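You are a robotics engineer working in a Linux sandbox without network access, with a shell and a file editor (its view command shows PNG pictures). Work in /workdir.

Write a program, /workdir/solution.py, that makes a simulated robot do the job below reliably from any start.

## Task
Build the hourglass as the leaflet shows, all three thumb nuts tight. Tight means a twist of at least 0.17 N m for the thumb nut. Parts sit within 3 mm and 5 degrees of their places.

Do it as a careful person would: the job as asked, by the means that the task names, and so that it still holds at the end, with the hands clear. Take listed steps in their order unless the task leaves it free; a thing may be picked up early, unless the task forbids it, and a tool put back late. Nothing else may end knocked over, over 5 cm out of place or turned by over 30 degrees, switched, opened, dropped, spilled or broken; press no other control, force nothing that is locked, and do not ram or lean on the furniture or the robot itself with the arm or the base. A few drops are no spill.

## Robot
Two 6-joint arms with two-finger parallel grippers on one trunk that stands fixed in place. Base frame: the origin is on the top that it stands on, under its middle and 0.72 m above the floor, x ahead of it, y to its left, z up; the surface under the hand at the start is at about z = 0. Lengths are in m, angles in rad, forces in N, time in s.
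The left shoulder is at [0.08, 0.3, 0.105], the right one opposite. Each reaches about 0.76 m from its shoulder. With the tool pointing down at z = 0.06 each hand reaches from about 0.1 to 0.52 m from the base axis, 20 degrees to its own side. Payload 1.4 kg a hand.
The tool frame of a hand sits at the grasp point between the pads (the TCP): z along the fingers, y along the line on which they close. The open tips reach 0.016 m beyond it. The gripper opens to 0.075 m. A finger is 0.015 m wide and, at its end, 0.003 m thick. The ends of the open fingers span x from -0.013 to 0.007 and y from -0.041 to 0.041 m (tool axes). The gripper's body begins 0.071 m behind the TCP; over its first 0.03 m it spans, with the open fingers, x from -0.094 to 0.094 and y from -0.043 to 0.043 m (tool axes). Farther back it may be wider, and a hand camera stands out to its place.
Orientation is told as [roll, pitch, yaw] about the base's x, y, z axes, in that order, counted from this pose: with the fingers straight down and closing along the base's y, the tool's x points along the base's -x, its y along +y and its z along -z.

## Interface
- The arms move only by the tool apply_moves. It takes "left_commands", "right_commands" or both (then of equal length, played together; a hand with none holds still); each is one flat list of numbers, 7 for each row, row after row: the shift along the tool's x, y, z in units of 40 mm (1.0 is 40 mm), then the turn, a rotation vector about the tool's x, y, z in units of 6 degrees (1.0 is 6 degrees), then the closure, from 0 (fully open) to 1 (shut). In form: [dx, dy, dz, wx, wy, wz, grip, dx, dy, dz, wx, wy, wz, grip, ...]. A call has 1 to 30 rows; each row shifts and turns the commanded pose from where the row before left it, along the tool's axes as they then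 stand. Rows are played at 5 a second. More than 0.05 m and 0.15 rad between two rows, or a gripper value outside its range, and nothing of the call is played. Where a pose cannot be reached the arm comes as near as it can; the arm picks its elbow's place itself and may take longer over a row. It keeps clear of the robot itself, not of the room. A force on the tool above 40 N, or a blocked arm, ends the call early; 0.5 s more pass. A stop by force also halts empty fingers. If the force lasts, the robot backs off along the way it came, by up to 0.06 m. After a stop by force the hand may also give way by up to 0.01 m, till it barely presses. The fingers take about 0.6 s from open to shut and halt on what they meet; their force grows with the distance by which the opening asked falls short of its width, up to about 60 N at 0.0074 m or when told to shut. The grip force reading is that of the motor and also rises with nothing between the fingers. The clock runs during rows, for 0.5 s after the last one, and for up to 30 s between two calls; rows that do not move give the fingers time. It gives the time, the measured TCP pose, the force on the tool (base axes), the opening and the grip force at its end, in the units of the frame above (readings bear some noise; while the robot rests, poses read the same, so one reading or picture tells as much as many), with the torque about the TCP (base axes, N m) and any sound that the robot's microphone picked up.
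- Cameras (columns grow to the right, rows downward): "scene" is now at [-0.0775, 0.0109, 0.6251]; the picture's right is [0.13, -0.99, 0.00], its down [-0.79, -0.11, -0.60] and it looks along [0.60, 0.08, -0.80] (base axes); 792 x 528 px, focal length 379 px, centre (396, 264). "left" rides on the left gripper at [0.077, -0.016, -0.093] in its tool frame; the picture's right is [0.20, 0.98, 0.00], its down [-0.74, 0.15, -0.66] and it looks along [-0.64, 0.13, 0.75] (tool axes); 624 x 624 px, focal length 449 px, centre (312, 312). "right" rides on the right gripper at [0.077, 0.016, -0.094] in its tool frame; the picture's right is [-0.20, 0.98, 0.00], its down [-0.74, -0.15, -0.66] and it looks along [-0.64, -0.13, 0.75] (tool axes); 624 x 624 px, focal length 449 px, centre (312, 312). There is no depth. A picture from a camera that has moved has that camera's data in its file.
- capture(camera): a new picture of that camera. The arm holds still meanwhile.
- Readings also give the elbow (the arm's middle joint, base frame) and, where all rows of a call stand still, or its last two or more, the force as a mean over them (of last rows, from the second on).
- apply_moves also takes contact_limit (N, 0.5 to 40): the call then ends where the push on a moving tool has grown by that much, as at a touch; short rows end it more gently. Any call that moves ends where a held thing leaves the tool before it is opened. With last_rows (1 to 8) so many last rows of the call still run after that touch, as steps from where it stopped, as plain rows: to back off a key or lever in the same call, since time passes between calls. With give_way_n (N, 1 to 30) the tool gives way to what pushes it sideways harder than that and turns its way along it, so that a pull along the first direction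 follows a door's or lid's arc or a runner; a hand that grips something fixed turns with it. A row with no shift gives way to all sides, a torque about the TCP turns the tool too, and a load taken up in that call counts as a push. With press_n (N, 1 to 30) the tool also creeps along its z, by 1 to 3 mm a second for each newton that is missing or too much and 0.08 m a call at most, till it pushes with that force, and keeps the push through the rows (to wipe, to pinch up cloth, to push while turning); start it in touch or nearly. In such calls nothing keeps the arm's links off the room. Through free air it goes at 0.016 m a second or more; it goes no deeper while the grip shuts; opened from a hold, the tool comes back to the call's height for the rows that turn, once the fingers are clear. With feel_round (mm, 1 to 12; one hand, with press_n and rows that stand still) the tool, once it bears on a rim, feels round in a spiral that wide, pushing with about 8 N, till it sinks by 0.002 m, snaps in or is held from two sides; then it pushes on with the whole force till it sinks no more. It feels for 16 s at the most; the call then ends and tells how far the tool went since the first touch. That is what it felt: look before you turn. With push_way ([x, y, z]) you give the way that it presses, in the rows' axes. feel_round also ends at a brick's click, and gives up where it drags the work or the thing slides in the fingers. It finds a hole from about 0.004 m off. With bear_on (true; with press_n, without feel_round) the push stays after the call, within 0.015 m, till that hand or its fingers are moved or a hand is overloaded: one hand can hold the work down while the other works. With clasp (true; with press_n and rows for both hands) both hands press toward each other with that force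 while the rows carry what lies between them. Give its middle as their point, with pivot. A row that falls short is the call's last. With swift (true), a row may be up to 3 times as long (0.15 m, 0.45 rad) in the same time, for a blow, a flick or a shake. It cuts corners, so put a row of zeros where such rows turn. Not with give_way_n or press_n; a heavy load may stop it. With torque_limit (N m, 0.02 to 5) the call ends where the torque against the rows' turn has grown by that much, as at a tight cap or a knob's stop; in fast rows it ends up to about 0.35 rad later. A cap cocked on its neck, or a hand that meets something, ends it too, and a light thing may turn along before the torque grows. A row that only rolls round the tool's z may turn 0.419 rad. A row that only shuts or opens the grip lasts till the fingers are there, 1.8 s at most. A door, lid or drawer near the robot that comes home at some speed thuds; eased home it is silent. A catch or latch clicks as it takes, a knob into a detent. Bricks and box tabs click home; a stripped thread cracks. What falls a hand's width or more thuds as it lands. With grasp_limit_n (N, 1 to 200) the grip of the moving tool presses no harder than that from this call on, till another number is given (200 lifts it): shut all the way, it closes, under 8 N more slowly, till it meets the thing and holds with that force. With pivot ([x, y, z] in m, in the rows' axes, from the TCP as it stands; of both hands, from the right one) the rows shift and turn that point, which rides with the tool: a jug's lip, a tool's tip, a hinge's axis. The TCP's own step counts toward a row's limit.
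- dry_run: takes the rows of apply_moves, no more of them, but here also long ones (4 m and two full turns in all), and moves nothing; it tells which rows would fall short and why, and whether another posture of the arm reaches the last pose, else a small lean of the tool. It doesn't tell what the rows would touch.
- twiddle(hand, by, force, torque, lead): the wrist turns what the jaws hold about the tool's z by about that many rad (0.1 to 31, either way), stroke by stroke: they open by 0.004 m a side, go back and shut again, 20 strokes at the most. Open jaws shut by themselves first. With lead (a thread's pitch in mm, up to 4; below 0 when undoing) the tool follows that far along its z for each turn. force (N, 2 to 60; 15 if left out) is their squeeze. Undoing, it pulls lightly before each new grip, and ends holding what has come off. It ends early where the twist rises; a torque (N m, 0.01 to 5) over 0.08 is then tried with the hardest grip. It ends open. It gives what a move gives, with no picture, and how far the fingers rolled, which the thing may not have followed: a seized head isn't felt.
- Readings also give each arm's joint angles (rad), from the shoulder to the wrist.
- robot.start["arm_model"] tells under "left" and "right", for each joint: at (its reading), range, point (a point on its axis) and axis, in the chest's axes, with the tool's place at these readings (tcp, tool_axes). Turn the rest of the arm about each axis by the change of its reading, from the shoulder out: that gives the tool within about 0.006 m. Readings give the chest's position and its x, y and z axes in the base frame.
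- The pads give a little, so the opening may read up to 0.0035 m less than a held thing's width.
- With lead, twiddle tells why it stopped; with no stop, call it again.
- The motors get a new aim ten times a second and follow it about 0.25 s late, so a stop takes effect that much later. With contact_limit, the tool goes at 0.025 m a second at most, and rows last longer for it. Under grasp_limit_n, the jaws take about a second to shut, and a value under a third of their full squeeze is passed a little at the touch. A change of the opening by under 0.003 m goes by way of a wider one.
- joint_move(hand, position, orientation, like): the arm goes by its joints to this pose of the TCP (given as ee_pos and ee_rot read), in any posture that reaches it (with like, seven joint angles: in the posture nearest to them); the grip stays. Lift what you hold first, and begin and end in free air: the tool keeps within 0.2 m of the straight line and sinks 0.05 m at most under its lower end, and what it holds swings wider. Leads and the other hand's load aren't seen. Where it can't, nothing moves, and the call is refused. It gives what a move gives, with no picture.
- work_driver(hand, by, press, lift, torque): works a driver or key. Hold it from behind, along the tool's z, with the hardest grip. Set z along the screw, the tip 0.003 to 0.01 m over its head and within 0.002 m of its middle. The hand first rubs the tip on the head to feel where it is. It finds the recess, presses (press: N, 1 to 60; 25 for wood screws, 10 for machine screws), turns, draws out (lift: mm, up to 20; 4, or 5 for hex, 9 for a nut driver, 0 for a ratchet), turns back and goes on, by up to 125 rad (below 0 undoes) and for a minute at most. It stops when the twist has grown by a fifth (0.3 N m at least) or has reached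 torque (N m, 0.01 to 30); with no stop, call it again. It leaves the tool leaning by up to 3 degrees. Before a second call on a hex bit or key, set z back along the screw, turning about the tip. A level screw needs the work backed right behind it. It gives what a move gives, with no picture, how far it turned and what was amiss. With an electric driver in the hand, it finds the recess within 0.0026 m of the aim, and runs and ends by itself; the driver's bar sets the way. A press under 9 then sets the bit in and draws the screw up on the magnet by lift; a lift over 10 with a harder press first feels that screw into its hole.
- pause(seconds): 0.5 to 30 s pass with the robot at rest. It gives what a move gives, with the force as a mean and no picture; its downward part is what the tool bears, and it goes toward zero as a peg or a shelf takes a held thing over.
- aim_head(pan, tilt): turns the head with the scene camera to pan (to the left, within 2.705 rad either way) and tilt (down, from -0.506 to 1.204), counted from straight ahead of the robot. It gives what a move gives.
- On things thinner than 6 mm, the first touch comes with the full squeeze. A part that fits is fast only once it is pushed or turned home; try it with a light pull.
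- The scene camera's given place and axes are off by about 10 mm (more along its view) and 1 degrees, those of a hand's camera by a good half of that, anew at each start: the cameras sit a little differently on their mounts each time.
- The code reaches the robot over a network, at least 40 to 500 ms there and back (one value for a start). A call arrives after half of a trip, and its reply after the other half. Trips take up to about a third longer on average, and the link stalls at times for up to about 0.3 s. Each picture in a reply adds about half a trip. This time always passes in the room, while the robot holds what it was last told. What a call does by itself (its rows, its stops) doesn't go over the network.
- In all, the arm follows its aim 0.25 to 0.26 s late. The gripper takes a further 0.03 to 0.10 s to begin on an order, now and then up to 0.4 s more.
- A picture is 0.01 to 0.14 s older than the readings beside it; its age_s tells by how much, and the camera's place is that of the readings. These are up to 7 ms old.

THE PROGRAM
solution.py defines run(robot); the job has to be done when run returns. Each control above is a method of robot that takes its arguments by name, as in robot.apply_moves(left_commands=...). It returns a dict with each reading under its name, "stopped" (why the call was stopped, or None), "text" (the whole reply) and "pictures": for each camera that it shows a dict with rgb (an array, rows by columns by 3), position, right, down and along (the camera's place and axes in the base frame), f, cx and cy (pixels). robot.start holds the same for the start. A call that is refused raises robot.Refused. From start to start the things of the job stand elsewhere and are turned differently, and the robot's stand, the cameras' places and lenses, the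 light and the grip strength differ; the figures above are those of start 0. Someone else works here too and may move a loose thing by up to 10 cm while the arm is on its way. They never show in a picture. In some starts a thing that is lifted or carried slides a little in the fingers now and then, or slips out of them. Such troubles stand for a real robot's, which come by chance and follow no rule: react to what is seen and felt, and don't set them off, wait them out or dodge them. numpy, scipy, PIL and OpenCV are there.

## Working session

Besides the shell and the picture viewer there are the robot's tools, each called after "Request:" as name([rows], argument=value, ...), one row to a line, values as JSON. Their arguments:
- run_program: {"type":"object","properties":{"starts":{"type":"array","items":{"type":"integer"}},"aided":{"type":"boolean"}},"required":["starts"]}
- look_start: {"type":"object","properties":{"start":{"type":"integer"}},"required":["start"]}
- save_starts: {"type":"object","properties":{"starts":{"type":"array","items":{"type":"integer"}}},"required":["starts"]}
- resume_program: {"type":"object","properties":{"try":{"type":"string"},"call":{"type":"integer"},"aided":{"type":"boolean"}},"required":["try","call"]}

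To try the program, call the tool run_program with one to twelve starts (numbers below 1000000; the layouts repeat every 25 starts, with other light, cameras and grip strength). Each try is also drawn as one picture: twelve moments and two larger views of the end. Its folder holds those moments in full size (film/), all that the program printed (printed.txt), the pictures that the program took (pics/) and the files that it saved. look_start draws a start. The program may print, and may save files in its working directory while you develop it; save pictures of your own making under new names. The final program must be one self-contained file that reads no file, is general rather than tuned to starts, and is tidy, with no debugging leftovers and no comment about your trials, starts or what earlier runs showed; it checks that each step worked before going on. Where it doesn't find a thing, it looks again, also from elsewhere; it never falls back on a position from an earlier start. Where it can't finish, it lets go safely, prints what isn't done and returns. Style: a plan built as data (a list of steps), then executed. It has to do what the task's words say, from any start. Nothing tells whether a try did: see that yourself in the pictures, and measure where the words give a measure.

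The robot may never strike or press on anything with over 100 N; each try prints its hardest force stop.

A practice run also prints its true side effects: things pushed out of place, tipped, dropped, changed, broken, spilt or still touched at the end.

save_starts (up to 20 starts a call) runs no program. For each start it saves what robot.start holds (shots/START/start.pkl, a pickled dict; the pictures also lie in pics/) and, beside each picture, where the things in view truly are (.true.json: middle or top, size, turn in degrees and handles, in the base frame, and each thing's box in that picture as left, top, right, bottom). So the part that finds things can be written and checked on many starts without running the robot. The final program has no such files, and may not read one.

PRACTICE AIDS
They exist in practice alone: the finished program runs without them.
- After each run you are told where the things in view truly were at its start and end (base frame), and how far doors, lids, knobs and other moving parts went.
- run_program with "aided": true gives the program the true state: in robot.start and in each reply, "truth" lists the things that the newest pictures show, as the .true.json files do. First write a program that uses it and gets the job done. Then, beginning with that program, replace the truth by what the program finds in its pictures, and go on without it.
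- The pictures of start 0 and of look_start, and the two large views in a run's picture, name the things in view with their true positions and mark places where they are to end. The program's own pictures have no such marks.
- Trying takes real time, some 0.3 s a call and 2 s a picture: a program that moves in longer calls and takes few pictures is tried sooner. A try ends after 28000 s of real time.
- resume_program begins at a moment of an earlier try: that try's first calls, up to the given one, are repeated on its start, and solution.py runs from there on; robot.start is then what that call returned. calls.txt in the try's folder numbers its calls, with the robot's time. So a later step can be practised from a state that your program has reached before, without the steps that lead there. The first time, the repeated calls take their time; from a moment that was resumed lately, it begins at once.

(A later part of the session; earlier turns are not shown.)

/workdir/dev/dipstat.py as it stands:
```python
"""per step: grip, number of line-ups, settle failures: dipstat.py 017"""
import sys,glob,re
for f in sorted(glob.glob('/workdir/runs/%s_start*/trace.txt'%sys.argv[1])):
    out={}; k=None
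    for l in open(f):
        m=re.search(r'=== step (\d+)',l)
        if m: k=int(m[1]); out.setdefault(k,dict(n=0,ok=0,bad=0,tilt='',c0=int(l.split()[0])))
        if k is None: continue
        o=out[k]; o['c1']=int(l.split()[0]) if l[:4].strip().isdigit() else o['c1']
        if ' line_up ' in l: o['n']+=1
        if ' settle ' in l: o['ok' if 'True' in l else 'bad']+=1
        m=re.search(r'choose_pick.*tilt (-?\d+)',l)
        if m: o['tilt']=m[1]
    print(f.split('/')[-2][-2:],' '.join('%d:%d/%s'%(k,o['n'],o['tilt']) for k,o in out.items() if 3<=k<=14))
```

```bash
cd /workdir; cat src/85_grasp.py src/90_scout.py
```

```text
# ------------------------------------------------------------------ grasps

SPINS = np.arange(0, 360, 10) * DEG
HOVER = 60 * MM
REGRASP = 6.0   # the cost of setting a part down and taking it again
HAND_AXES = np.array([hand_axes(azimuth * DEG, tilt * DEG) @ turn(Z, roll * DEG)
                      for azimuth in range(0, 360, 15) for tilt in (12, 22, 32, 45, 60)
                      for roll in range(0, 360, 20)])
SHUT_FINGERS = np.array([[x, y * thickness, z] for y in (-1, 1) for back in (0, 1)
                         for z, least, thickness in np.linspace((16, -7, 3), (-12, -28, 7), 12)
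                         for x in [least if back else 7]]) * MM


@dataclass
class Grip:
    """A way to hold a part: the tool's pose in the part's frame, and the jaws' settings."""
    tool: np.ndarray
    width: float
    opening: float
    force: float
    penalty: float
    fits: bool = True   # whether it may serve to fit the part, not just to move it about


def pinches(width, opening, force, tilts, tip_heights, asides=(0,)):
    """Grips across an upright part, with the fingertips down to some heights (mm, degrees)."""
    grips = []
    for tilt, (rank, height), aside in itertools.product(tilts, enumerate(tip_heights), asides):
        tool = hand_axes(0, tilt * DEG)
        tool[:3, 3] = -tool[:3, :3] @ PAD + [0, aside * MM, 0]
        tool[2, 3] += height * MM - carry(tool, FINGERTIPS[1].corners)[:, 2].min()
        grips.append(Grip(tool, width * MM, opening * MM, force,
                          0.3 * rank + abs(tilt - 27) / 60))
    return grips


def clasps(width, opening, force, tilts, height, short, fits=True, skews=(0,)):
    """Grips for a lying part, at a height on its axis, with the pads so far short of the axis."""
    return [Grip(shift(z=height * MM) @ hand_axes(0, tilt * DEG) @ turn(Z, askew * DEG)
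                 @ shift(*-PAD - short * MM * UP),
                 width * MM, opening * MM, force, 1.5 + abs(askew) / 12, fits)
            for tilt, askew in itertools.product(tilts, skews)]


def in_view(grips):
    """Lets only such grips fit a part as show the hand's camera the rod below it."""
    depths = np.arange(0, 100, 2) * MM
    for grip in grips:
        rod = carry(inverse(grip.tool @ camera_mount("left")), -np.outer(depths, UP))
        depth = depths[(abs(rod[:, :2]) < 0.67 * rod[:, 2:]).all(1)].max(initial=0)
        grip.fits = depth >= 26 * MM
        grip.penalty += grip.fits * 8 * np.exp(-depth / (20 * MM))
    return grips


GRIPS = {
    CORK: pinches(40, 58, 10, (-30, -22, -15, 0, 12, 20, 27, 34, 40, 45), (2.5,)),
    BULB: (pinches(24, 46, 36, (20, 27, 35, 45, 60, 75), (142,))
           + clasps(56, 70, 32, (30, 45, 60, 75, 90, 105, 120, -45, -60, -75, -90), 123, -3, False)
           + clasps(56, 70, 32, (75, 90, 105, 120, 135, -60, -75, -90), 29, -3, False)
           + [grip for height in (123, 29) for grip in clasps(
               56, 70, 32, (60, 75, 90, 105, 120, -60, -75, -90, -105), height, -3, False, (-22, 22))]),
    COLLAR: in_view(pinches(19.6, 40, 20, (-15, 0, 12, 20, 27, 34, 42, 55, 65), (13,))
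                    + clasps(19.6, 40, 20, (40, 60, 75, 90, 105, 125), 15, 3)),
    COLUMN: in_view(pinches(16, 38, 20, (20, 27, 35, 45, 55), (32, 44, 58))
                    + pinches(16, 38, 20, (27, 45, 60, 75), (75, 95))
                    + clasps(16, 38, 20, (45, 60, 75, 90, 105, 125), 36, 4)
                    + clasps(16, 38, 20, (45, 60, 75, 90, 105, 125), 80, 4)),
    TOP: pinches(53, 72, 45, (12, 17, 22, 27, 33), (3,), (41.5, -41.5)),
    NUT: in_view(pinches(24, 44, 15, (-15, 0, 12, 17, 22, 27, 33, 45, 55), (2,))
                 + clasps(24, 44, 15, (40, 60, 75, 90, 110, -135), 9, 1)),
}
STROKE_STEP = 5 * DEG
STROKE_GRIPS = pinches(24, 40, 20, (12, 17, 22, 27, 33, 45), (3,))


@dataclass
class Seat:
    """Where a part belongs on the foot, and the ways by which it can be brought there."""
    shape: Shape
    pose: np.ndarray
    ways: list              # each a list of shifts from the seat, ending with none
    entry: float            # the height above the seat at which it must be in line
    slides: bool = False    # whether it may slide down the last stretch by itself
    mate: Shape = None      # the loose part, fitted before, that it must be in line with


@dataclass
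class Approach:
    """Postures that lead the hand to a part or a seat."""
    cost: float
    postures: np.ndarray = None
    spin: float = 0.0
    way: np.ndarray = None


@dataclass
class Pick:
    """Which arm takes which part, and how."""
    cost: float
    arm: Arm = None
    part: Thing = None
    grip: Grip = None
    approach: Approach = None


def cheapest(options):
    return min(options, key=lambda option: option.cost)


def stations(corners, step=20 * MM):
    """Points along a broken line."""
    corners = np.array(corners, float)
    return np.vstack([corners[0]] + [np.linspace(a, b, int(norm(b - a) / step) + 2)[1:]
                                     for a, b in zip(corners, corners[1:])])


def posture_costs(room, tools, reserve=0.0):
    """Postures for tool poses, and a cost that is infinite where they can't be taken.

    The reserve is an angle to keep from the joints' limits for what is not known yet.
    """
    joints, spare = room.arm.solve(tools)
    spare = spare - reserve
    usable = spare > 0.03
    clear = np.zeros(spare.shape)
    if usable.any():
        clear[usable] = room.clearance(joints[usable])
    costs = 8 * np.exp(-np.maximum(clear, 0) / (5 * MM)) + 3 * np.exp(-abs(spare) / 0.1)
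    return joints, np.where(usable & (clear > 0.5 * MM), costs, np.inf)


def pick_approaches(world, arm, part, grip):
    """For each spin about the part's axis, the way down to this grip."""
    spins = SPINS
    if abs(part.pose[2, 2]) < 0.9:
        spins = heading(part.pose[2]) + np.r_[-30:31:10, 150:211:10] * DEG
    grasps = part.pose @ turn(Z, spins) @ grip.tool
    summit = max(carry(part.pose, solid.corners)[:, 2].max() for solid in part.shape.solids)
    hover = max(HOVER, summit - grasps[0, 2, 3] + 35 * MM)
    room = Room(world, arm, grip.opening, touched=[part])
    joints, costs = posture_costs(room, shift(z=np.linspace(hover, 0, 5)) @ grasps[:, None])
    costs = costs.max(1) + 6 * abs(grasps[:, 2, 1]) + grip.penalty
    return [Approach(*entry) for entry in zip(costs, joints, spins)]


def seat_approaches(world, arm, part, in_hand, gap, seat, spins, reserve):
    """For each spin about the seat's axis, the best way to bring a held part there."""
    room = Room(world, arm, gap, (part, in_hand), grazed=world.assembly())
    best = [Approach(np.inf)] * len(spins)
    for rank, way in enumerate(seat.ways):
        way = stations(way, 12 * MM if seat.slides else 20 * MM)
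        poses = shift(*way.T) @ (seat.pose @ turn(Z, spins))[:, None]
        joints, costs = posture_costs(room, world.foot.pose @ poses @ inverse(in_hand), reserve)
        costs = np.maximum.accumulate(costs, 1) + 0.2 * (rank > 0)
        may_stop = way[:, 2] < seat.entry - 15 * MM if seat.slides else norm(way) < 1e-9
        costs = np.where(may_stop, costs + way[:, 2] / (25 * MM), np.inf)
        for i, end in enumerate(costs.argmin(1)):
            if costs[i, end] < best[i].cost:
                best[i] = Approach(costs[i, end], joints[i, :end + 1], spins[i], way[:end + 1])
    return best


def seat_spins(shape):
    return np.arange(3) * 120 * DEG if shape is TOP else SPINS


def fitting_costs(world, arm, part, grip, seat):
    """For each spin about the seat's axis, how hard it is to fit a part held by this grip."""
    if not grip.fits:
        return np.full(len(SPINS), np.inf)
    landings = seat_approaches(world, arm, part, inverse(grip.tool), grip.width + 8 * MM, seat,
                               SPINS, 0.03)
    return np.array([landing.cost for landing in landings])


class Places:
    """Free places on the table, where a part can be set down to be taken in another way."""

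    def __init__(self, world, part):
        self.world, self.part, shape = world, part, part.shape
        bench = Solid([[x + aside, y - aside, z] for x, y, _ in world.bench + [world.foot.middle]
                       for z in (-1, 1) for aside in (-0.02, 0.02)])
        spots = np.array(list(itertools.product(np.arange(0, 0.6, 0.02),
                                                np.arange(-0.7, 0.7, 0.02), [0])))
        reach = np.min([norm(spots - arm.base) for arm in world.arms.values()], 0)
        spots = spots[(bench.distance(spots) < 0.02) & (reach > 0.2) & (reach < 0.5)]
        balls = np.vstack([HEAD_POLE] + [balls_of(thing.shape, thing.pose)
                                         for thing in world.found() if thing is not part])
        room = (norm(spots[:, None, :2] - balls[:, :2]) - balls[:, 3]).min(1) - shape.radius
        chosen = []
        for i in np.argsort(-room):
            if room[i] > 25 * MM and (norm(spots[chosen] - spots[i]) > 0.07).all():
                chosen.append(i)
        rests = [np.eye(4)]
        if shape not in (CORK, TOP):
            rests += [shift(z=shape.radius) @ turn(Z, yaw) @ turn(Y, np.pi / 2)
                      @ shift(z=-shape.height / 2) for yaw in np.arange(0, 360, 30) * DEG]
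        places = list(itertools.product(chosen[:16], rests))
        self.poses = np.reshape([shift(*spots[i]) @ rest @ turn(Z, SPINS[::2])
                                 for i, rest in places], (-1, len(SPINS) // 2, 4, 4))
        self.penalties = np.array([3 * np.exp(-room[i] / 0.05) + lean(rest) for i, rest in places])

    def reaching(self, arm, in_hand, gap):
        """For each place and spin, the cost of holding the part there."""
        room = Room(self.world, arm, gap, (self.part, in_hand), touched=[self.part])
        tools = self.poses @ inverse(in_hand)
        level = abs(tools[..., 2, 1]) < 0.25
        costs = np.full(level.shape, np.inf)
        costs[level] = posture_costs(room, shift(z=[0, HOVER]) @ tools[level][:, None])[1].max(1)
        return costs + self.penalties[:, None]

    def onward(self, seat):
        """What it costs to get the part to the seat from each (arm, grip), and from each place."""
        holds = list(itertools.product(self.world.arms.values(), GRIPS[seat.shape]))
        table = np.array([self.reaching(arm, inverse(grip.tool), grip.opening).min(1) + grip.penalty
                          for arm, grip in holds])
        from_holds = direct = np.array([fitting_costs(self.world, arm, self.part, grip, seat).min()
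                                        for arm, grip in holds])
        for _ in range(3):
            from_places = (table + from_holds[:, None]).min(0) + REGRASP
            from_holds = np.minimum(direct, (table + from_places).min(1, initial=np.inf))
        return from_holds, from_places


def choose_pick(world, parts, seat, by_table=False):
    """The pick that serves best for both taking and fitting, maybe by way of the table."""
    best = Pick(np.inf)
    onward = Places(world, parts[0]).onward(seat)[0] if by_table else None
    for i, (arm, grip) in enumerate(itertools.product(world.arms.values(), GRIPS[seat.shape])):
        picks = [(part, pick) for part in parts if norm(part.middle - arm.base) < 0.8
                 and (grip.fits or by_table)
                 for pick in pick_approaches(world, arm, part, grip) if pick.cost < best.cost]
        if not picks:
            continue
        costs = onward[[i]] if by_table else fitting_costs(world, arm, picks[0][0], grip, seat)
        for part, pick in picks:
            fitting = costs
            if seat.shape is TOP and not by_table:
                fitting = costs[abs(wrap(SPINS - pick.spin, 120 * DEG)) < 5 * DEG]
            best = cheapest([best, Pick(pick.cost + fitting.min(), arm, part, grip, pick)])
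    return best


def pushes(world, arm, ring, start, goal):
    """The best way for the shut fingertips to push a ring over the foot.

    Gives the cost, and the tool's pose when it touches the ring at the start.
    """
    way = unit((goal - start) * [1, 1, 0])
    tips = carry(HAND_AXES, SHUT_FINGERS)
    heights = tips[..., 2] - tips[..., 2].min(1, keepdims=True)
    ahead = tips @ way
    low = np.where(heights < 7.5 * MM, ahead, -1)
    weights = np.exp((low - low.max(1, keepdims=True)) / (0.7 * MM))[..., None]
    front = (weights * tips).sum(1) / weights.sum(1)
    tools = HAND_AXES.copy()
    tools[:, :3, 3] = start - CORK.radius * way - front
    tools[:, 2, 3] = FOOT_HEIGHT + 2 * MM - tips[..., 2].min(1)
    tools = tools[np.where(heights < 14 * MM, ahead, -1).max(1) < low.max(1) + MM]
    steps = np.outer([-8 * MM, norm((goal - start)[:2])], way)
    joints, costs = posture_costs(Room(world, arm, 0.0, touched=[ring], grazed=[world.foot]),
                                  shift(*steps.T) @ tools[:, None])
    costs = costs.max(1) - 2 * np.exp(-norm((joints[:, 0] - arm.joints) * LEVERS) / 0.05)
    return costs.min(), tools[costs.argmin()]


def choose_press(world, top):
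    """The arm and the tool's pose for pressing the top's higher side with the shut fingertips."""
    high = heading(-top.pose[:3, 2])
    spots = (top.pose @ shift(z=TOP.height))[:3, 3] + np.array(
        [turn(Z, high + aside)[:3, 0] for aside in (0, -0.6, 0.6)]) * 32 * MM
    tips = carry(HAND_AXES, SHUT_FINGERS)
    lowest = tips[range(len(tips)), tips[..., 2].argmin(1)]
    tools = np.tile(HAND_AXES, (len(spots), 1, 1))
    tools[:, :3, 3] = (spots[:, None] - lowest).reshape(-1, 3)
    options = []
    for arm in world.arms.values():
        room = Room(world, arm, 0.0, touched=[top], grazed=world.all_of(CORK) + [world.bulb])
        costs = posture_costs(room, shift(z=np.array([25 * MM, 0])) @ tools[:, None])[1].max(1)
        costs += 4 * lean(tools @ POINT_DOWN)
        options.append((costs.min(), arm, tools[costs.argmin()]))
    cost, arm, tool = min(options, key=lambda option: option[0])
    if np.isinf(cost):
        raise Trouble("the fingers can't get at the marble top")
    return arm, tool


def choose_stroke(world, nut):
    """The arm, the grip and the spins, from first to last, that turn a nut farthest clockwise."""
    best, most = None, 15 * DEG
    for arm, grip in itertools.product(world.arms.values(), STROKE_GRIPS):
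        room = Room(world, arm, grip.opening, touched=[nut], grazed=[world.top])
        spins = heading(nut.middle - arm.base) + np.arange(18, -19, -1) * STROKE_STEP
        tools = shift(*nut.pose[:3, 3]) @ turn(Z, spins) @ grip.tool
        costs = posture_costs(room, shift(z=np.array([0, 12 * MM])) @ tools[:, None])[1]
        free = costs.max(1) < 4.5
        for fits, run in itertools.groupby(range(len(spins)), free.item):
            run = spins[list(run)]
            if fits and run[0] - run[-1] - 4 * grip.penalty ** 2 > most:
                best, most = (arm, grip, run), run[0] - run[-1] - 4 * grip.penalty ** 2
    if best is None:
        raise Trouble("the hand has no room to turn the thumb nut")
    return best


def from_above(shape, x, y, z, entry, slides=False, mate=None):
    """A seat that is reached straight down from over the rods."""
    way = [(0, 0, ROD_TOP + 14 * MM - z), (0, 0, 0)]
    return Seat(shape, shift(x, y, z), [way], entry, slides, mate)


def between_rods(shape, z, entry, mate=None):
    """A seat in the foot's recess, reached from above or through a gap between the rods."""
    seat = from_above(shape, 0, 0, z, entry, mate=mate)
    low = entry + 14 * MM
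    seat.ways += [[(*-2 * rod, low), (0, 0, low), (0, 0, 0)] for rod in RODS]
    return seat


def in_gap(rod):
    """A place for a cork ring on the foot, in the gap opposite a rod."""
    ways = [[(*-out * rod, up * MM), (0, 0, 12 * MM), (0, 0, 0)]
            for out, up in ((0.6, 30), (0.8, 14), (0, 55))]
    return Seat(CORK, shift(*-1.08 * rod, FOOT_HEIGHT), ways, 0.0)


def on_rod(shape, rod, z):
    return from_above(shape, *RODS[rod], z, ROD_TOP - z, shape is not NUT)
# ---------------------------------------------------------------- scouting

CLEAR_RAYS = unit(np.array([[0, -0.28, 1], [0, -0.52, 1], [-0.4, -0.45, 1], [0.4, -0.45, 1]]))
SEARCH_ORDER = (FOOT, TOP, LEAFLET, PLANT, COLUMN, BOARD, BULB, CORK, COLLAR, NUT)
PARKED = np.array([0.0, -0.15, 1.3, 1.45, 0.0, 0.0])
TABLE_SPOTS = np.array(list(itertools.product(np.arange(-0.05, 0.85, 0.05),
                                              np.arange(-0.9, 0.9, 0.05), [0.01])))


class Scout:
    """Brings the cameras to where they can see what is needed."""

    def __init__(self, world, movers):
        self.world, self.movers = world, movers
        self.parked, self.calibrated, self.at_work = set(), set(), None
        self.hopes = np.ones(len(TABLE_SPOTS))   # that something there has been overlooked

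    def lift_hands(self):
        self.world.take_in("scene", self.world.robot.start["pictures"]["scene"])
        self.comb(SEARCH_ORDER[:4])
        for mover in self.movers.values():
            mover.rise()

    def survey(self):
        """Finds the parts, first with the head's camera and then from nearer by."""
        world = self.world
        self.sweep_head(SEARCH_ORDER[:7], (0.7, -0.7))
        for mover in self.movers.values():
            self.park(mover)
        self.sweep_head(SEARCH_ORDER, (-0.55, 0.1, 0.7))
        if not world.foot.found:
            self.search(FOOT)
        mover = self.nearest(world.foot.middle)
        self.ready(mover)
        for thing in world.found():
            if thing.found and not thing.seen_near and thing.shape not in SCENERY:
                if norm(thing.middle - mover.arm.base) < 0.75:
                    self.view(mover, thing.middle, 0.3, thing)
                    self.comb(SEARCH_ORDER)
        for thing in world.things:
            if not thing.found and thing.shape not in SCENERY:
                with contextlib.suppress(Trouble):
                    self.search(thing.shape)

    def nearest(self, point):
        """The arm for looking at a point; one that is at work is preferred."""
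        return min(self.movers.values(), key=lambda mover: norm(point - mover.arm.base)
                   + 0.1 * (mover in self.parked) - 0.15 * (mover in self.calibrated))

    def make_way(self, mover):
        for other in self.movers.values():
            if other is not mover:
                self.park(other)
        self.parked.discard(mover)
        self.at_work = mover

    def ready(self, mover):
        """Clears the other arm away, and learns this one's errors if they are not known."""
        self.make_way(mover)
        eyes = []
        for views in range(8 * (mover not in self.calibrated)):
            self.view(mover, self.world.foot.middle, 0.3, self.world.foot, eyes)
            self.comb(SEARCH_ORDER)
            if views >= 2 and mover.arm.knows_tips and self.world.sees(self.world.foot):
                self.calibrated.add(mover)
                break
            if not self.world.foot.found:
                break
        if mover not in self.calibrated:
            raise Trouble("the hand's camera doesn't make out the foot")

    def park(self, mover):
        """Folds an arm up and turns it aside."""
        if mover in self.parked:
            return
        postures = np.tile(PARKED, (14, 1))
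        postures[:, 0] = mover.arm.sign * np.arange(14) * 0.11
        clear = mover.room().clearance(postures)
        mover.travel(postures[(clear + 10 * MM * abs(postures[:, 0])).argmax()])
        self.parked.add(mover)

    def glance(self, point):
        """Looks at a point with the head's camera."""
        way = point - self.world.head.pose[:3, 3]
        self.world.robot.aim_head(pan=float(heading(way)),
                                  tilt=float(min(np.arctan2(-way[2], norm(way[:2])), 1.2)))
        self.world.look("scene")

    def sweep_head(self, shapes, pans):
        for pan in pans:
            self.world.robot.aim_head(pan=pan, tilt=0.9)
            self.world.look("scene")
            self.comb(shapes)

    def comb(self, shapes, fallen=(), around=None):
        """Forgets what is not where it was, and searches the last picture for these shapes."""
        world = self.world
        for thing in world.found():
            built_on = thing is world.foot and world.bulb.fitted
            if thing.parent is world.base and not built_on:
                if thing.misses > min(thing.sightings - 1, 1) or world.is_false(thing):
                    world.forget(thing)
        for shape in shapes:
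            columns = [thing.middle for thing in world.loose(COLUMN)]
            if shape is not BOARD:
                world.discover(shape, around=around)
            elif columns:
                world.discover(shape, around=np.median(columns, 0))
            if shape in fallen or shape is BULB and world.pictures > 3:
                world.discover(shape, True, around)
        spots = carry(inverse(world.camera.pose), TABLE_SPOTS)
        seen = world.matcher(None).visible(spots)
        self.hopes[seen] *= np.clip(1.3 * norm(spots[seen]) - 0.25, 0.15, 0.9)

    def view(self, mover, point, distance, thing=None, eyes=None):
        """Looks at a point with a hand's camera, from elsewhere than the eyes listed."""
        arm, eyes = mover.arm, [] if eyes is None else eyes
        axes, spots, sizes = np.indices((len(HAND_AXES), len(CLEAR_RAYS), 3)).reshape(3, -1)
        cameras, scales = (HAND_AXES @ arm.camera.local)[axes], 1.3 ** sizes
        rays = dot(cameras[:, :3, :3], CLEAR_RAYS[spots, None])
        cameras[:, :3, 3] = point - rays * distance * scales[:, None]
        tools = cameras @ inverse(arm.camera.local)
        postures, spare = arm.solve(tools)
        costs = (6 * scales + 2 * norm((postures - arm.joints) * LEVERS) + 2 * (spots > 0)
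                 + 8 * (rays[:, 2] + 0.75) ** 2 + 100 * np.maximum(0.2 - tools[:, 2, 3], 0) ** 1.5
                 + 10 * np.maximum(abs(postures[:, 0]) - 1.2, 0)
                 + np.where((spare > 0.08) & (tools[:, 2, 3] > 0.12), 0, np.inf))
        for eye in eyes:
            costs += 9 * np.exp(-norm(rays - unit(point - eye)) / 0.4)
        best = costs.argsort()[:250]
        best = best[np.isfinite(costs[best])]
        gap = None if arm.knows_tips else FULL_GAP
        clear = mover.room(gap).clearance(postures[best]) if len(best) else np.zeros(1)
        if clear.max() > 8 * MM:
            wanted = 20 * MM if mover in self.calibrated else 45 * MM
            costs = costs[best] + 1000 * np.maximum(wanted - clear, 0) + 100 * (clear <= 8 * MM)
            for other in self.world.found():
                for solid in other.shape.solids if other is not thing else ():
                    local = carry(inverse(other.pose), np.vstack([point, cameras[best, :3, 3]]))
                    costs += 4 * solid.crosses(local[0], local[1:], 8 * MM)
            self.make_way(mover)
            with contextlib.suppress(Barred):
                mover.travel(postures[best[costs.argmin()]], gap)
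        self.world.look(arm.side)
        eyes.append(arm.camera.pose[:3, 3])

    def search(self, shape, around=None):
        """Looks where it is most likely to be, until one more thing of this shape is found."""
        world = self.world
        missing = sum(not thing.found for thing in world.all_of(shape))
        self.hopes = np.maximum(self.hopes / self.hopes[world.in_reach(TABLE_SPOTS)].max(), 0.02)
        if around is not None:
            self.hopes += 10 * np.exp(-(norm(TABLE_SPOTS[:, :2] - around[:2]) / 0.12) ** 2)
        eyes = []
        for eye in 3 * ["hand"] * world.foot.found + 3 * ["head"] + 9 * ["hand"]:
            spot = self.likeliest_spot(shape)
            if eye == "head":
                for mover in self.movers.values():
                    self.park(mover)
                self.glance(spot)
            else:
                self.view(self.nearest(spot), spot, 0.33, eyes=eyes)
            self.hopes[norm(TABLE_SPOTS - spot) < 0.1] *= 0.5
            self.comb(SEARCH_ORDER, fallen=[shape])
            if sum(not thing.found for thing in world.all_of(shape)) < missing:
                return
        raise Trouble(f"a {shape.name} is nowhere to be seen")

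    def likeliest_spot(self, shape):
        world = self.world
        middle = np.mean(world.bench, 0) if world.bench else np.array([0.35, 0, 0])
        odds = (self.hopes * world.in_reach(TABLE_SPOTS, spread_of(shape))
                * np.exp(-(norm(TABLE_SPOTS - middle) / 0.3) ** 2))
        nearness = np.exp(-(norm(TABLE_SPOTS - TABLE_SPOTS[:, None]) / 0.1) ** 2)
        return TABLE_SPOTS[(nearness @ odds).argmax()]
```

```bash
cd /workdir; cat src/80_room.py src/00_head.py; cat dev/harness.py dev/build.py dev/t.sh; cat solution.py
```

```text
# -------------------------------------------------------------------- room

AMPLE = 50 * MM
PADDING = {"link": 6 * MM, "palm": 0.0, "camera": 5 * MM, "finger": 0.0, "tip": 0.0}
HEAD_POLE = np.array([[0, 0, 0.02, 0.055], [-0.04, 0, 0.62, 0.08]]
                     + [[-0.03, 0, z, 0.045] for z in np.arange(0.08, 0.58, 0.04)])


def balls_of(shape, pose, padding=0.0):
    return np.c_[carry(pose, shape.balls[:, :3]), shape.balls[:, 3] + padding]


def gap_to_balls(body, poses, balls):
    """For each pose of a solid or a load, how far it is from the nearest ball."""
    gaps = np.full(len(poses), AMPLE)
    centres = carry(poses, body.centre[None])[:, 0]
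    reach = body.radius + AMPLE + balls[:, 3]
    near = ((balls[:, :3] + reach[:, None] > centres.min(0))
            & (balls[:, :3] - reach[:, None] < centres.max(0))).all(1)
    balls, reach = balls[near], reach[near]
    squares = (dot(centres, centres)[:, None] - 2 * centres @ balls[:, :3].T
               + dot(balls[:, :3], balls[:, :3]))
    i, j = np.nonzero(squares < reach ** 2)
    local = np.einsum("ki,kij->kj", balls[j, :3] - poses[i, :3, 3], poses[i, :3, :3])
    np.minimum.at(gaps, i, body.distance(local) - balls[j, 3])
    return gaps


class Room:
    """The room about one arm.

    The load is a (thing, pose in the tool) that the hand carries. The fingers may
    come up to the touched things; the fingertips and the load to the grazed ones.
    Only such a hand, or a straddling one, may have things between its open fingers.
    """

    def __init__(self, world, arm, gap, load=None, touched=(), grazed=(), straddling=False):
        self.arm, self.wall = arm, world.wall()
        self.landing = bool(touched or grazed)
        self.parts = arm.body(gap)
        if load is not None:
            self.parts += [("load", TOOL, load[1], solid) for solid in load[0].shape.solids]
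        elif not (straddling or self.landing) and gap > MM:
            between_fingers = Solid.box((-0.02, 0.007), (-gap / 2, gap / 2), (-0.07, 0.012))
            self.parts.append(("tip", TOOL, np.eye(4), between_fingers))
        fixed = [HEAD_POLE] + [other.balls() for other in world.arms.values() if other is not arm]
        fixed += [balls_of(thing.shape, thing.missed_at) for thing in world.things
                  if not thing.found and thing.missed_at is not None]
        things = {thing: balls_of(thing.shape, thing.pose, world.padding(thing))
                  for thing in world.found() if load is None or thing is not load[0]}
        spared = {"finger": touched, "tip": [*touched, *grazed], "load": grazed}
        self.balls = {name: np.vstack(fixed + [balls for thing, balls in things.items()
                                               if thing not in spared.get(name, ())])
                      for name in [*PADDING, "load"]}

    def clearance(self, joints):
        """For each posture, the least distance to anything; below 0 where it collides."""
        frames = link_frames(self.arm.base, joints.reshape(-1, 6))
        wrist_out = dot(frames[:, 4, :3, 3] - self.arm.base, frames[:, 0, :3, 0])
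        least = np.minimum(self.arm.guard_gaps(joints.reshape(-1, 6) - self.arm.errors[0]),
                           np.minimum(AMPLE, wrist_out - 40 * MM))
        for posture in self.arm.barred:
            least = np.minimum(least, sweep(posture, joints.reshape(-1, 6)) - 25 * MM)
        for name, link, local, solid in self.parts:
            poses = frames[:, link] @ local
            corners = carry(poses, solid.corners)
            gaps = [gap_to_balls(solid, poses, self.balls[name]),
                    (corners @ self.wall[:3] + self.wall[3]).min(1)]
            if link > 1:
                grazing = self.landing and name in ("tip", "load")
                gaps.append(corners[..., 2].min(1) + 12 * MM * grazing)
            least = np.minimum(least, np.min(gaps, 0) - PADDING.get(name, 0.0))
        return least.reshape(joints.shape[:-1])

    def route(self, start, goal):
        """Postures from the start to the goal, by way of raised postures where that is safer."""
        ends = np.array([start, goal])
        floors = self.clearance(ends) - 1.5 * MM
        costs = {}

        def cost(corners):
            total = 0.0
            for a, b in zip(corners, corners[1:]):
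                key = (a.tobytes(), b.tobytes())
                if key not in costs:
                    postures = between(a, b, 12 * MM)
                    clear = self.clearance(postures)
                    risk = 1 + 40 * np.exp(-np.maximum(clear, 0) / (10 * MM))
                    floor = (floors + 0.07 * sweep(ends, postures[:, None])).min(1)
                    passable = (clear > np.minimum(floor, 5 * MM)).all()
                    costs[key] = risk.mean() * sweep(a, b) if passable else np.inf
                total += costs[key]
                if total >= best_cost:
                    break
            return total

        def raised(joints, angle):
            return np.clip(joints - [0, angle, 0, 0, 0, 0], LOWEST + 0.05, HIGHEST - 0.05)

        lifts = sorted(itertools.product((0, 0.2, 0.45, 0.8), repeat=2), key=sum)
        best, best_cost = None, np.inf
        dice = np.random.default_rng(0)
        for i, lift in zip(range(200), itertools.cycle(lifts)):
            vias = [raised(start, lift[0]), raised(goal, lift[1])]
            if i >= len(lifts):
                if best is not None and (i > 60 or best_cost < 0.3 + 4 * sweep(start, goal)):
                    break
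                vias.insert(1, raised(sum(vias) / 2 + 0.35 * dice.standard_normal(6), 0.2))
            corners = [start, *vias, goal]
            total = cost(corners)
            if total < best_cost:
                best, best_cost = corners, total
        if best is None:
            raise Trouble("there is no free way for the arm")
        return np.vstack([between(a, b, 12 * MM) for a, b in zip(best, best[1:]) if (a != b).any()]
                         or [goal])


LEVERS = np.array([0.42, 0.42, 0.4, 0.25, 0.2, 0.13])


def sweep(start, goal):
    """About how far the hand moves between two postures."""
    return norm((goal - start) * LEVERS)


def between(start, goal, step):
    count = int(sweep(start, goal) / step) + 1
    return np.linspace(start, goal, count + 1)[1:]
"""Builds the hourglass of the leaflet with a two-armed robot.

The program keeps one estimate (a Kalman filter) of the errors of the arms and
cameras and of the pose of every part. Each picture refines it by fitting the
outlines of the parts' models to the edges in the picture. Grasps and paths are
chosen against that estimate, and each step is checked by sight before the next
one begins. PLAN, at the end of the file, lists the steps.

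Poses are 4x4 matrices. A twist is a shift and a rotation vector, six numbers.
"""
import contextlib
import itertools
import re
from dataclasses import dataclass

import cv2
import numpy as np
from scipy.spatial import ConvexHull

cv2.setNumThreads(1)

MM = 0.001
DEG = np.pi / 180
X, Y, Z = range(3)
UP = np.array([0.0, 0.0, 1.0])


class Trouble(Exception):
    """A step did not go as meant; it may be tried again."""


class Stopped(Trouble):
    """The robot ended a move early."""


class Barred(Trouble):
    """The robot can't take a posture that was planned."""
"""development harness: tracing, checkpoints, truth comparison"""
import os; os.environ.setdefault('OMP_NUM_THREADS','1'); os.environ.setdefault('OPENBLAS_NUM_THREADS','1')
import sys, types, pickle, time, traceback, functools, io, linecache, builtins
sys.path.insert(0,'/workdir/dev')
import numpy as np, cv2
import build, draw
np.set_printoptions(precision=3,suppress=True,linewidth=220)
def load(src=None,path='hg_src.py'):
    src=src or build.source()
    if path: open(path,'w').write(src)
    hg=types.ModuleType('hg'); sys.modules['hg']=hg
    linecache.cache['hg.py']=(len(src),None,src.splitlines(True),'hg.py')
    exec(compile(src,'hg.py','exec'),hg.__dict__); hg.LOG=lambda *a:None; return hg
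def shared(hg):
    return {k:v for k,v in vars(hg).items() if isinstance(v,hg.Shape)}
def dump(hg,obj,path,robot):
    ids={id(v):k for k,v in shared(hg).items()}
    class P(pickle.Pickler):
        def persistent_id(s,o):
            if o is robot: return 'robot'
            if isinstance(o,hg.Picture): return 'none'
            return ids.get(id(o))
    P(open(path,'wb')).dump(obj)
def undump(hg,path,robot=None):
    class U(pickle.Unpickler):
        def persistent_load(s,k): return robot if k=='robot' else None if k=='none' else getattr(hg,k)
    return U(open(path,'rb')).load()
def short(a):
    if isinstance(a,np.ndarray):
        if a.shape==(4,4): return 'P'+str((a[:3,3]*1000).round(1))
        return str(a) if a.size<8 else 'arr%s'%(a.shape,)
    if hasattr(a,'cost'): return '<%.1f %s>'%(a.cost,'' if getattr(a,'grip',None) is None else '%s %s tilt %.0f'%(a.arm.side,(a.part.middle*1000).round(),np.degrees(np.arctan2(a.grip.tool[0,2],-a.grip.tool[2,2]))))
    if hasattr(a,'shape') and hasattr(a.shape,'name'): return a.shape.name.split()[-1]
    if hasattr(a,'name'): return a.name.split()[-1]
    if hasattr(a,'side'): return a.side
    if hasattr(a,'arm'): return a.arm.side
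    if isinstance(a,(float,np.floating)): return '%.4g'%a
    if isinstance(a,(list,tuple)): return '['+','.join(short(x) for x in a[:6])+']'
    if isinstance(a,(int,str,bool,np.bool_,type(None))): return str(a)
    return type(a).__name__
class Spy:
    def __init__(s,robot,out):
        s.r=robot; s.start=robot.start; s.Refused=robot.Refused; s.n=0; s.t=robot.start['time_s']; s.out=out; s.depth=0
        s.truth=robot.start.get('truth'); s.pics=0; s.replies=open('replies.pkl','wb'); s.shot=None
    def log(s,*a): print('%4d %6.1f %s'%(s.n,s.t,' '*s.depth)+' '.join(x if isinstance(x,str) else short(x) for x in a),file=s.out,flush=True)
    def __getattr__(s,name):
        f=getattr(s.r,name)
        def call(**kw):
            try: r=f(**kw)
            except s.Refused as e:
                s.log('REFUSED',name,str(e)[:300]); raise
            s.n+=1
            s.t=r.get('time_s',s.t); s.truth=r.get('truth',s.truth); s.last=r
            pickle.dump((s.n,name,kw,{k:v for k,v in r.items() if k!='pictures'}),s.replies); s.replies.flush()
            if r.get('stopped'): s.log('STOPPED',name,r['stopped'])
            for l in r.get('text','').split('\n'):
                if 'heard' in l or 'short' in l and 'row' in l: s.log('TEXT',l[:200])
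            return r
        return call
TRACE={'Builder':None,'Scout':None,'Mover':['travel','settle','withdraw','shut','open_to','restart','glide'],'World':['forget']}
QUIET={'holder','fetch','ready','landing','cost_of_gap','check_hold','sight','fit','place_of','height_over','nearest','sits','occupant','has_slipped','spare_parts','make_way','likeliest_spot','suppose_seated','note_hold','comb','park','is_on','strokes','holds','wring'}
def instrument(hg,spy,pics=True):
    from lay import true_pose
    hg.LOG=spy.log
    hg.print=lambda *a:(spy.log('PRINT',*a), builtins.print(a[0][:160]) if not a[0].startswith('  ') else None)
    def wrap(owner,name):
        f=getattr(owner,name); meth=isinstance(owner,type)
        @functools.wraps(f)
        def g(*a,**k):
            args=' '.join(short(x) for x in a[meth:]); leaf=meth and owner.__name__ in ('Mover','World') or not meth
            if not leaf: spy.log(name,args)
            spy.depth+=1; c=time.process_time(); n=spy.n; r='EXC'
            try:
                r=f(*a,**k); return r
            finally:
                spy.depth-=1
                if leaf: spy.log(name,args,'->',short(r),'calls %d cpu %.1f'%(spy.n-n,time.process_time()-c),*(['gap %.1f'%(a[0].arm.gap*1000)] if name=='shut' else []))
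        setattr(owner,name,g)
    for cn,names in TRACE.items():
        c=getattr(hg,cn)
        for n in names or [n for n,v in vars(c).items() if isinstance(v,types.FunctionType) and n[0]!='_' and n not in QUIET]:
            if hasattr(c,n): wrap(c,n)
    for n in ('choose_pick','choose_stroke'):
        if hasattr(hg,n): wrap(hg,n)
    def err(w,t):
        T=[x for x in spy.truth or [] if x['name'].replace('faux ','')==t.shape.name]
        if not T: return ''
        m=t.middle; x=min(T,key=lambda x:np.linalg.norm(np.array(x['centre'])-m))
        if t.shape in hg.SCENERY: e=(t.pose[:3,3]-true_pose(hg,x,t.shape)[:3,3])*1000
        else: e=(m-x['centre'])*1000
        return '(%.0f,%.0f,%.0f%s)'%(*e,' t%.0f/%.0f'%(np.degrees(hg.lean(t.pose)),x['tilt']) if x['tilt']>1.5 or hg.lean(t.pose)>.03 else '')
    take_in=hg.World.take_in; discover=hg.World.discover; observe=hg.World.observe; res={}
    def obs(w,t,*a):
        res[t]=r=observe(w,t,*a); return r
    hg.World.observe=obs
    def ti(w,eye,shot,things=None):
        res.clear(); c=time.process_time()
        if pics: dump(hg,(w,eye,{k:v for k,v in shot.items() if k!='rgb'},things),'st/%04d.pkl'%spy.n,spy); cv2.imwrite('st/%04d.png'%spy.n,shot['rgb'][:,:,::-1])
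        take_in(w,eye,shot,things)
        spy.log('look',eye,'cpu %.1f'%(time.process_time()-c),*['%s%s%s'%('' if r else '!',short(t)[:4],err(w,t)) for t,r in res.items() if r is not None and t.found],
                *['held?'+err(w,a.held) for a in w.arms.values() if a.held and res.get(a.held,1) is None])
        if pics: cv2.imwrite('ov/%04d.jpg'%spy.n,draw.overlay(hg,w),[1,88])
    hg.World.take_in=ti
    def di(w,shape,*a,**k):
        was=set(w.found()); c=time.process_time(); discover(w,shape,*a,**k); new=[t for t in w.found() if t not in was]
        if new or time.process_time()-c>1: spy.log('discover',shape,*a,'cpu %.1f'%(time.process_time()-c),*['%s%s'%((t.middle*1000).round(),err(w,t)) for t in new])
    hg.World.discover=di
    attempt=hg.attempt
    def at(builder,step):
        spy.builder=builder; k=next(i for i,s in enumerate(hg.FULL) if s is step)
        def act(b,seat):
            dump(hg,(builder,k,spy.n),'ck/%04d_%d.pkl'%(spy.n,k),spy); spy.log('=== step',k,step.title); spy.step=k
            return getattr(builder,step.skill.__name__)(seat)
        return attempt(builder,hg.Step(step.title,act,step.seat))
    hg.attempt=at; hg.FULL=list(hg.PLAN)
def run(robot,hg=None,pics=True,steps=None,after=None):
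    hg=hg or load()
    for d in ('st','ov','ck'): os.makedirs(d,exist_ok=True)
    spy=Spy(robot,open('trace.txt','w')); instrument(hg,spy,pics); spy.step=-1
    if steps is not None: hg.PLAN=[hg.FULL[i] for i in steps]
    try:
        if robot.start['time_s']>1:
            b,k,spy.n=undump(hg,open('/workdir/dev/resume.txt').read().strip(),spy)
            hg.PLAN=[s for s in hg.PLAN if any(s is f for f in hg.FULL[k:])]
            hg.Builder.__new__=lambda c,*a:b; hg.Builder.__init__=lambda *a:None
        hg.run(spy)
        if after: after(hg,spy)
    except Exception:
        spy.log(traceback.format_exc()); print(traceback.format_exc()[-700:])
    n=sum('PRINT   ' in l for l in open('trace.txt'))
    print('step',spy.step,'calls',spy.n,'t %.0f'%spy.t,'cpu %.0f'%time.process_time(),'retries',n)
import glob, sys, os, shutil
def source(): return '\n\n'.join(open(f).read().rstrip('\n')+'\n' for f in sorted(glob.glob('/workdir/src/*.py')))
def module():
    open('/workdir/build/hg.py','w').write(source()); sys.path.insert(0,'/workdir/build'); import hg; return hg
#!/bin/bash
# t.sh run from to [grep]
awk -v a=$2 -v b=$3 '$1>=a && $1<=b' /workdir/runs/$1/trace.txt | grep -E "${4:-.}" | sed -E 's/ cpu [0-9.]+//; s/-> None//; s/arr\(6, 6\)//; s/  +/ /g; s/^ ?([0-9]+) [0-9.]+ /\1 /' | cut -c1-${W:-150}
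import sys, os
sys.path.insert(0, '/workdir/dev')
import harness
def run(robot):
    hg = harness.load(); hg.TRIES = 7
    harness.run(robot, hg)
```

```bash
cd /workdir; for d in runs/017_*; do echo $d $(tail -1 $d/printed.txt | cut -c1-100) pics $(ls $d/st/*.png | wc -l); done; /usr/bin/env python3 dev/dipstat.py 017 | tail -20; du -sh runs; df -h /workdir | tail -1
```

```text
runs/017_start50 step 17 calls 1895 t 2746 cpu 271 retries 2 pics 313
runs/017_start51 step 17 calls 1928 t 2935 cpu 291 retries 3 pics 339
runs/017_start55 step 10 calls 1174 t 1834 cpu 258 retries 9 pics 228
runs/017_start59 step 17 calls 1827 t 2986 cpu 243 retries 1 pics 294
runs/017_start60 step 10 calls 3034 t 3382 cpu 559 retries 7 pics 556
runs/017_start61 step 10 calls 1653 t 2106 cpu 364 retries 12 pics 320
runs/017_start63 step 17 calls 1609 t 2507 cpu 268 retries 3 pics 287
runs/017_start65 step 10 calls 1595 t 2110 cpu 297 retries 6 pics 318
runs/017_start66 step 17 calls 1940 t 2908 cpu 300 retries 4 pics 335
runs/017_start68 step 17 calls 2764 t 3695 cpu 402 retries 4 pics 457
runs/017_start71 step 17 calls 2681 t 3682 cpu 377 retries 4 pics 435
runs/017_start74 step 7 calls 2595 t 3234 cpu 282 retries 6 pics 451
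50 3:1/45 4:1/-30 5:1/42 6:1/42 7:4/27 8:1/45 9:4/45 10:5/90 11:1/27 12:1/27 13:1/27 14:2/33
51 3:1/35 4:2/34 5:2/42 6:2/42 7:4/27 8:11/45 9:3/45 10:1/35 11:2/27 12:1/27 13:2/27 14:2/33
55 3:1/45 4:1/27 5:2/42 6:1/42 7:1/27 8:1/45 9:21/45 10:1/75
59 3:1/60 4:1/27 5:1/42 6:1/42 7:1/27 8:5/45 9:1/45 10:2/45 11:2/27 12:1/27 13:1/27 14:1/27
60 3:3/45 4:1/27 5:4/27 6:1/42 7:2/42 8:3/45 9:7/45 10:77/55
61 3:12/35 4:1/34 5:4/42 6:10/42 7:1/34 8:5/55 9:4/55 10:0/45
63 3:1/45 4:1/27 5:4/42 6:2/42 7:2/20 8:1/45 9:1/45 10:2/27 11:1/27 12:1/27 13:2/27 14:1/33
65 3:2/35 4:1/27 5:1/42 6:2/42 7:4/42 8:11/45 9:22/55 10:0/55
66 3:1/45 4:1/27 5:4/42 6:2/42 7:1/27 8:3/45 9:1/45 10:1/35 11:14/27 12:1/27 13:2/27 14:4/33
68 3:1/27 4:1/27 5:1/34 6:1/42 7:4/42 8:3/45 9:5/45 10:37/45 11:1/27 12:1/33 13:1/27 14:4/27
71 3:2/45 4:1/-30 5:3/27 6:1/42 7:4/42 8:1/35 9:5/45 10:18/45 11:19/27 12:2/33 13:4/27 14:4/40
74 3:1/35 4:1/34 5:1/42 6:1/42 7:91/34
11G	runs
/dev/vda        252G   13G   70G  15% /
```

```bash
cd /workdir; for s in 51 63 66 61; do echo == $s; grep -n "PRINT" runs/017_start$s/trace.txt | cut -c1-120 | awk -F: '{print $2 $3}' | head -14; done; cat dev/ed.py; cat dev/mocks.sh
```

```text
== 51
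 866 1141.1 PRINT   no marble top can be taken as it lies; trying again
1458 2103.2 PRINT   the left arm can't go the way that was planned; trying again
1469 2115.5 PRINT   the left arm can't go the way that was planned; trying again
1926 2928.2 PRINT The hourglass is built.
== 63
 440  593.2 PRINT   the left arm can't go the way that was planned; trying again
 446  600.7 PRINT   the left arm can't go the way that was planned; trying again
1020 1474.8 PRINT   the thumb nut doesn't come to a stop; trying again
1607 2500.1 PRINT The hourglass is built.
== 66
 864 1098.6 PRINT   the marble top doesn't go on; trying again
 873 1111.8 PRINT   the hand can't go straight on from here; trying again
 945 1204.5 PRINT   no marble top can be taken as it lies; trying again
1822 2694.0 PRINT   the thumb nut doesn't come to a stop; trying again
1938 2899.7 PRINT The hourglass is built.
== 61
 102  232.1 PRINT   the glass bulb was not where it had been seen; trying again
 479  658.8 PRINT   the glass bulb doesn't sit right; trying again
 997 1242.8 PRINT   the right arm was stopped out of reach; trying again
1052 1323.3 PRINT   the brass collar was not where it had been seen; trying again
1394 1739.8 PRINT   the walnut column doesn't sit right; trying again
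1477 1864.9 PRINT   the walnut column doesn't sit right; trying again
1584 2012.9 PRINT   the foot is not where it had been seen; trying again
1591 2020.8 PRINT   the foot is not where it had been seen; trying again
1598 2029.9 PRINT   the foot is not where it had been seen; trying again
1605 2037.9 PRINT   the foot is not where it had been seen; trying again
1612 2046.7 PRINT   the foot is not where it had been seen; trying again
1619 2054.7 PRINT   the foot is not where it had been seen; trying again
1626 2062.7 PRINT Stopped the foot is not where it had been seen. Not done
import glob
def sub(p,a,b):
    p=glob.glob('/workdir/src/'+p+'*')[0]; s=open(p).read(); assert s.count(a)==1,(p,s.count(a),a); open(p,'w').write(s.replace(a,b))
def cut(p,a,z,b):
    """replace from the start of a up to (not including) z"""
    p=glob.glob('/workdir/src/'+p+'*')[0]; s=open(p).read(); assert s.count(a)==1,(p,s.count(a),a); i=s.index(a); j=s.index(z,i+1) if z else len(s); open(p,'w').write(s[:i]+b+s[j:])
#!/bin/bash
cd /workdir; printf "%s\n" "$@" | xargs -P2 -I{} sh -c 'python3 dev/mock.py {} > tmp/mock_{}.txt 2>&1; echo {} $(cat tmp/mock_{}.txt | cut -c1-150) touch $(grep -c "MOCK touch" tmp/mock/{}/trace.txt)'
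```

```bash
cd /workdir; W=170 dev/t.sh 017_start51 845 872 | grep -v settle | head -30; echo; W=130 dev/t.sh 017_start63 900 1040 'stroke|PRINT|screw_on|STOP|choose' | awk '{printf "%s | ", $0} END{print ""}' | cut -c1-1500; echo;  W=130 dev/t.sh 017_start66 1640 1850 'stroke|PRINT|tight|STOP|choose' | awk '{printf "%s | ", $0} END{print ""}' | sed -E 's/\[[^]]*\]//g' | cut -c1-2500
```

```text
845 look left bulb(-0,6,0) colu(0,6,0) top(2,6,-1)
851 look left bulb(-0,6,0) coll(1,6,-1 t2/0) colu(0,6,0) top(1,5,-1 t2/2)
852 dip [0.001 0. ] 0.006 0.002296 [ 0.013 0.015 0.024 -0.01 0.017 -0.003]
853 dip [0.001 0. ] 0.01 0.008131 [ 0.014 0.012 0.021 -0.011 0.024 0.01 ]
854 look left bulb(-0,6,0) colu(-0,6,-0) coll(1,6,-1) colu(0,6,0) top(1,6,-1)
854 is_on [ 2.084 -0.494 15.444] 7.556
854 note_threaded top top
856 glide arr(1, 4, 4) 0.011 calls 2
856 release left top
857 open_to 0.065 calls 1
859 withdraw calls 2
859 locate top
860 look left top(3,3,-0) leaf(5,6,0)
860 pick_up top
860 choose_pick World [top] top False -> <inf > calls 0
860 choose_pick World [top] top True -> <inf > calls 0
860 choose_pick World [top] top False -> <inf > calls 0
860 choose_pick World [top] top True -> <inf > calls 0
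860 choose_pick World [top] top False -> <inf > calls 0
860 choose_pick World [top] top True -> <inf > calls 0
860 view left [0.417 0.141 0.167] 0.25 top []
862 travel [-0.727 -0.025 1.35 1.379 -0.36 0.75 ] None calls 2
863 look left foot(0,6,-0) top(1,4,-1) leaf(4,6,0) bulb(-0,6,0) colu(-0,6,-0) colu(0,6,0) coll(-0,6,-0)
863 view left [0.417 0.141 0.167] 0.25 top [[0.263 0.24 0.336]]
865 travel [-0.602 -0.076 1.378 1.364 -0.305 -1.575] None calls 2
866 look left foot(0,6,-0) top(0,5,-0) plan bulb(-0,6,0) coll(1,6,-1) nut(-3,5,0) colu(0,5,-0) coll(-0,6,-1) coll(-0,6,-0)
866 PRINT no marble top can be taken as it lies; trying again
866 recover top
868 withdraw calls 2
868 === step 11 put the marble top on

903 stroke 0.1765 0.06 0.0238 | 913 stroke 0.176 0.02 0.0239 | 922 stroke 0.1758 0.06 0.0239 | 932 stroke 0.1755 0.03 0.0236 | 941 STOPPED apply_moves stopped in row 22 (left hand): the torque grew by the amount asked; the commanded pose is now the measured | 942 stroke 0.1751 -0.04 0.0235 | 951 stroke 0.1746 0.16 0.0239 | 964 STOPPED apply_moves stopped in row 24 (left hand): the torque grew by the amount asked; the commanded pose is now the measured | 965 stroke 0.1747 -0.14 0.0236 | 974 STOPPED apply_moves stopped in row 4 (left hand): the torque grew by the amount asked; the commanded pose is now the measured  | 975 stroke 0.1747 -0.11 0.0237 | 987 STOPPED apply_moves stopped in row 4 (left hand): the torque grew by the amount asked; the commanded pose is now the measured  | 988 stroke 0.1747 -0.15 0.0238 | 996 STOPPED apply_moves stopped in row 4 (left hand): the torque grew by the amount asked; the commanded pose is now the measured  | 997 stroke 0.1748 -0.13 0.0238 | 1005 STOPPED apply_moves stopped in row 5 (left hand): the torque grew by the amount asked; the commanded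 pose is now the measured | 1006 stroke 0.1746 -0.14 0.0238 | 1018 STOPPED apply_moves stopped in row 25 (left hand): the torque grew by the amount asked; the commanded pose is now the measure | 1019 stroke 0.1747 -0.06 0.0239 | 1020 PRINT the thumb nut doesn't come to a stop; trying again | 1022 screw_on nut | 1023 choose_stroke World nut -> [left,Grip,arr(27,)] calls 0 | 1036 STOPPED apply_moves stopp

1644 stroke 0.1779 0.1 0.0238 | 1654 stroke 0.1776 0.03 0.0239 | 1664 stroke 0.1772 0.04 0.0241 | 1679 stroke 0.177 0.02 0.0237 | 1689 stroke 0.1766 0.09 0.0239 | 1698 stroke 0.1752 0.01 0.0237 | 1713 stroke 0.1745 0.05 0.0237 | 1722 stroke 0.1753 0.03 0.024 | 1731 stroke 0.1753 0.14 0.0238 | 1740 STOPPED apply_moves stopped in row 10 (left hand): the torque grew by the amount asked; the commanded pose is now the measure | 1741 stroke 0.1751 -0.09 0.024 | 1751 stroke 0.1751 0.16 0.0242 | 1761 stroke 0.175 0.13 0.0242 | 1770 STOPPED apply_moves stopped in row 18 (left hand): the torque grew by the amount asked; the commanded pose is now the measure | 1771 stroke 0.175 -0.08 0.0237 | 1780 STOPPED apply_moves stopped in row 18 (left hand): the torque grew by the amount asked; the commanded pose is now the measure | 1781 stroke 0.175 -0.07 0.0237 | 1790 STOPPED apply_moves stopped in row 18 (left hand): the torque grew by the amount asked; the commanded pose is now the measure | 1791 stroke 0.175 -0.08 0.0239 | 1802 stroke 0.1749 0.13 0.0238 | 1811 STOPPED apply_moves stopped in row 18 (left hand): the torque grew by the amount asked; the commanded pose is now the measure | 1812 stroke 0.175 -0.09 0.0239 | 1821 stroke 0.1749 0.21 0.0241 | 1822 PRINT the thumb nut doesn't come to a stop; trying again | 1825 choose_stroke World nut ->  calls 0 | 1837 stroke 0.1736 0.13 0.0244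 | 1849 stroke 0.1737 0.15 0.024 | 
```

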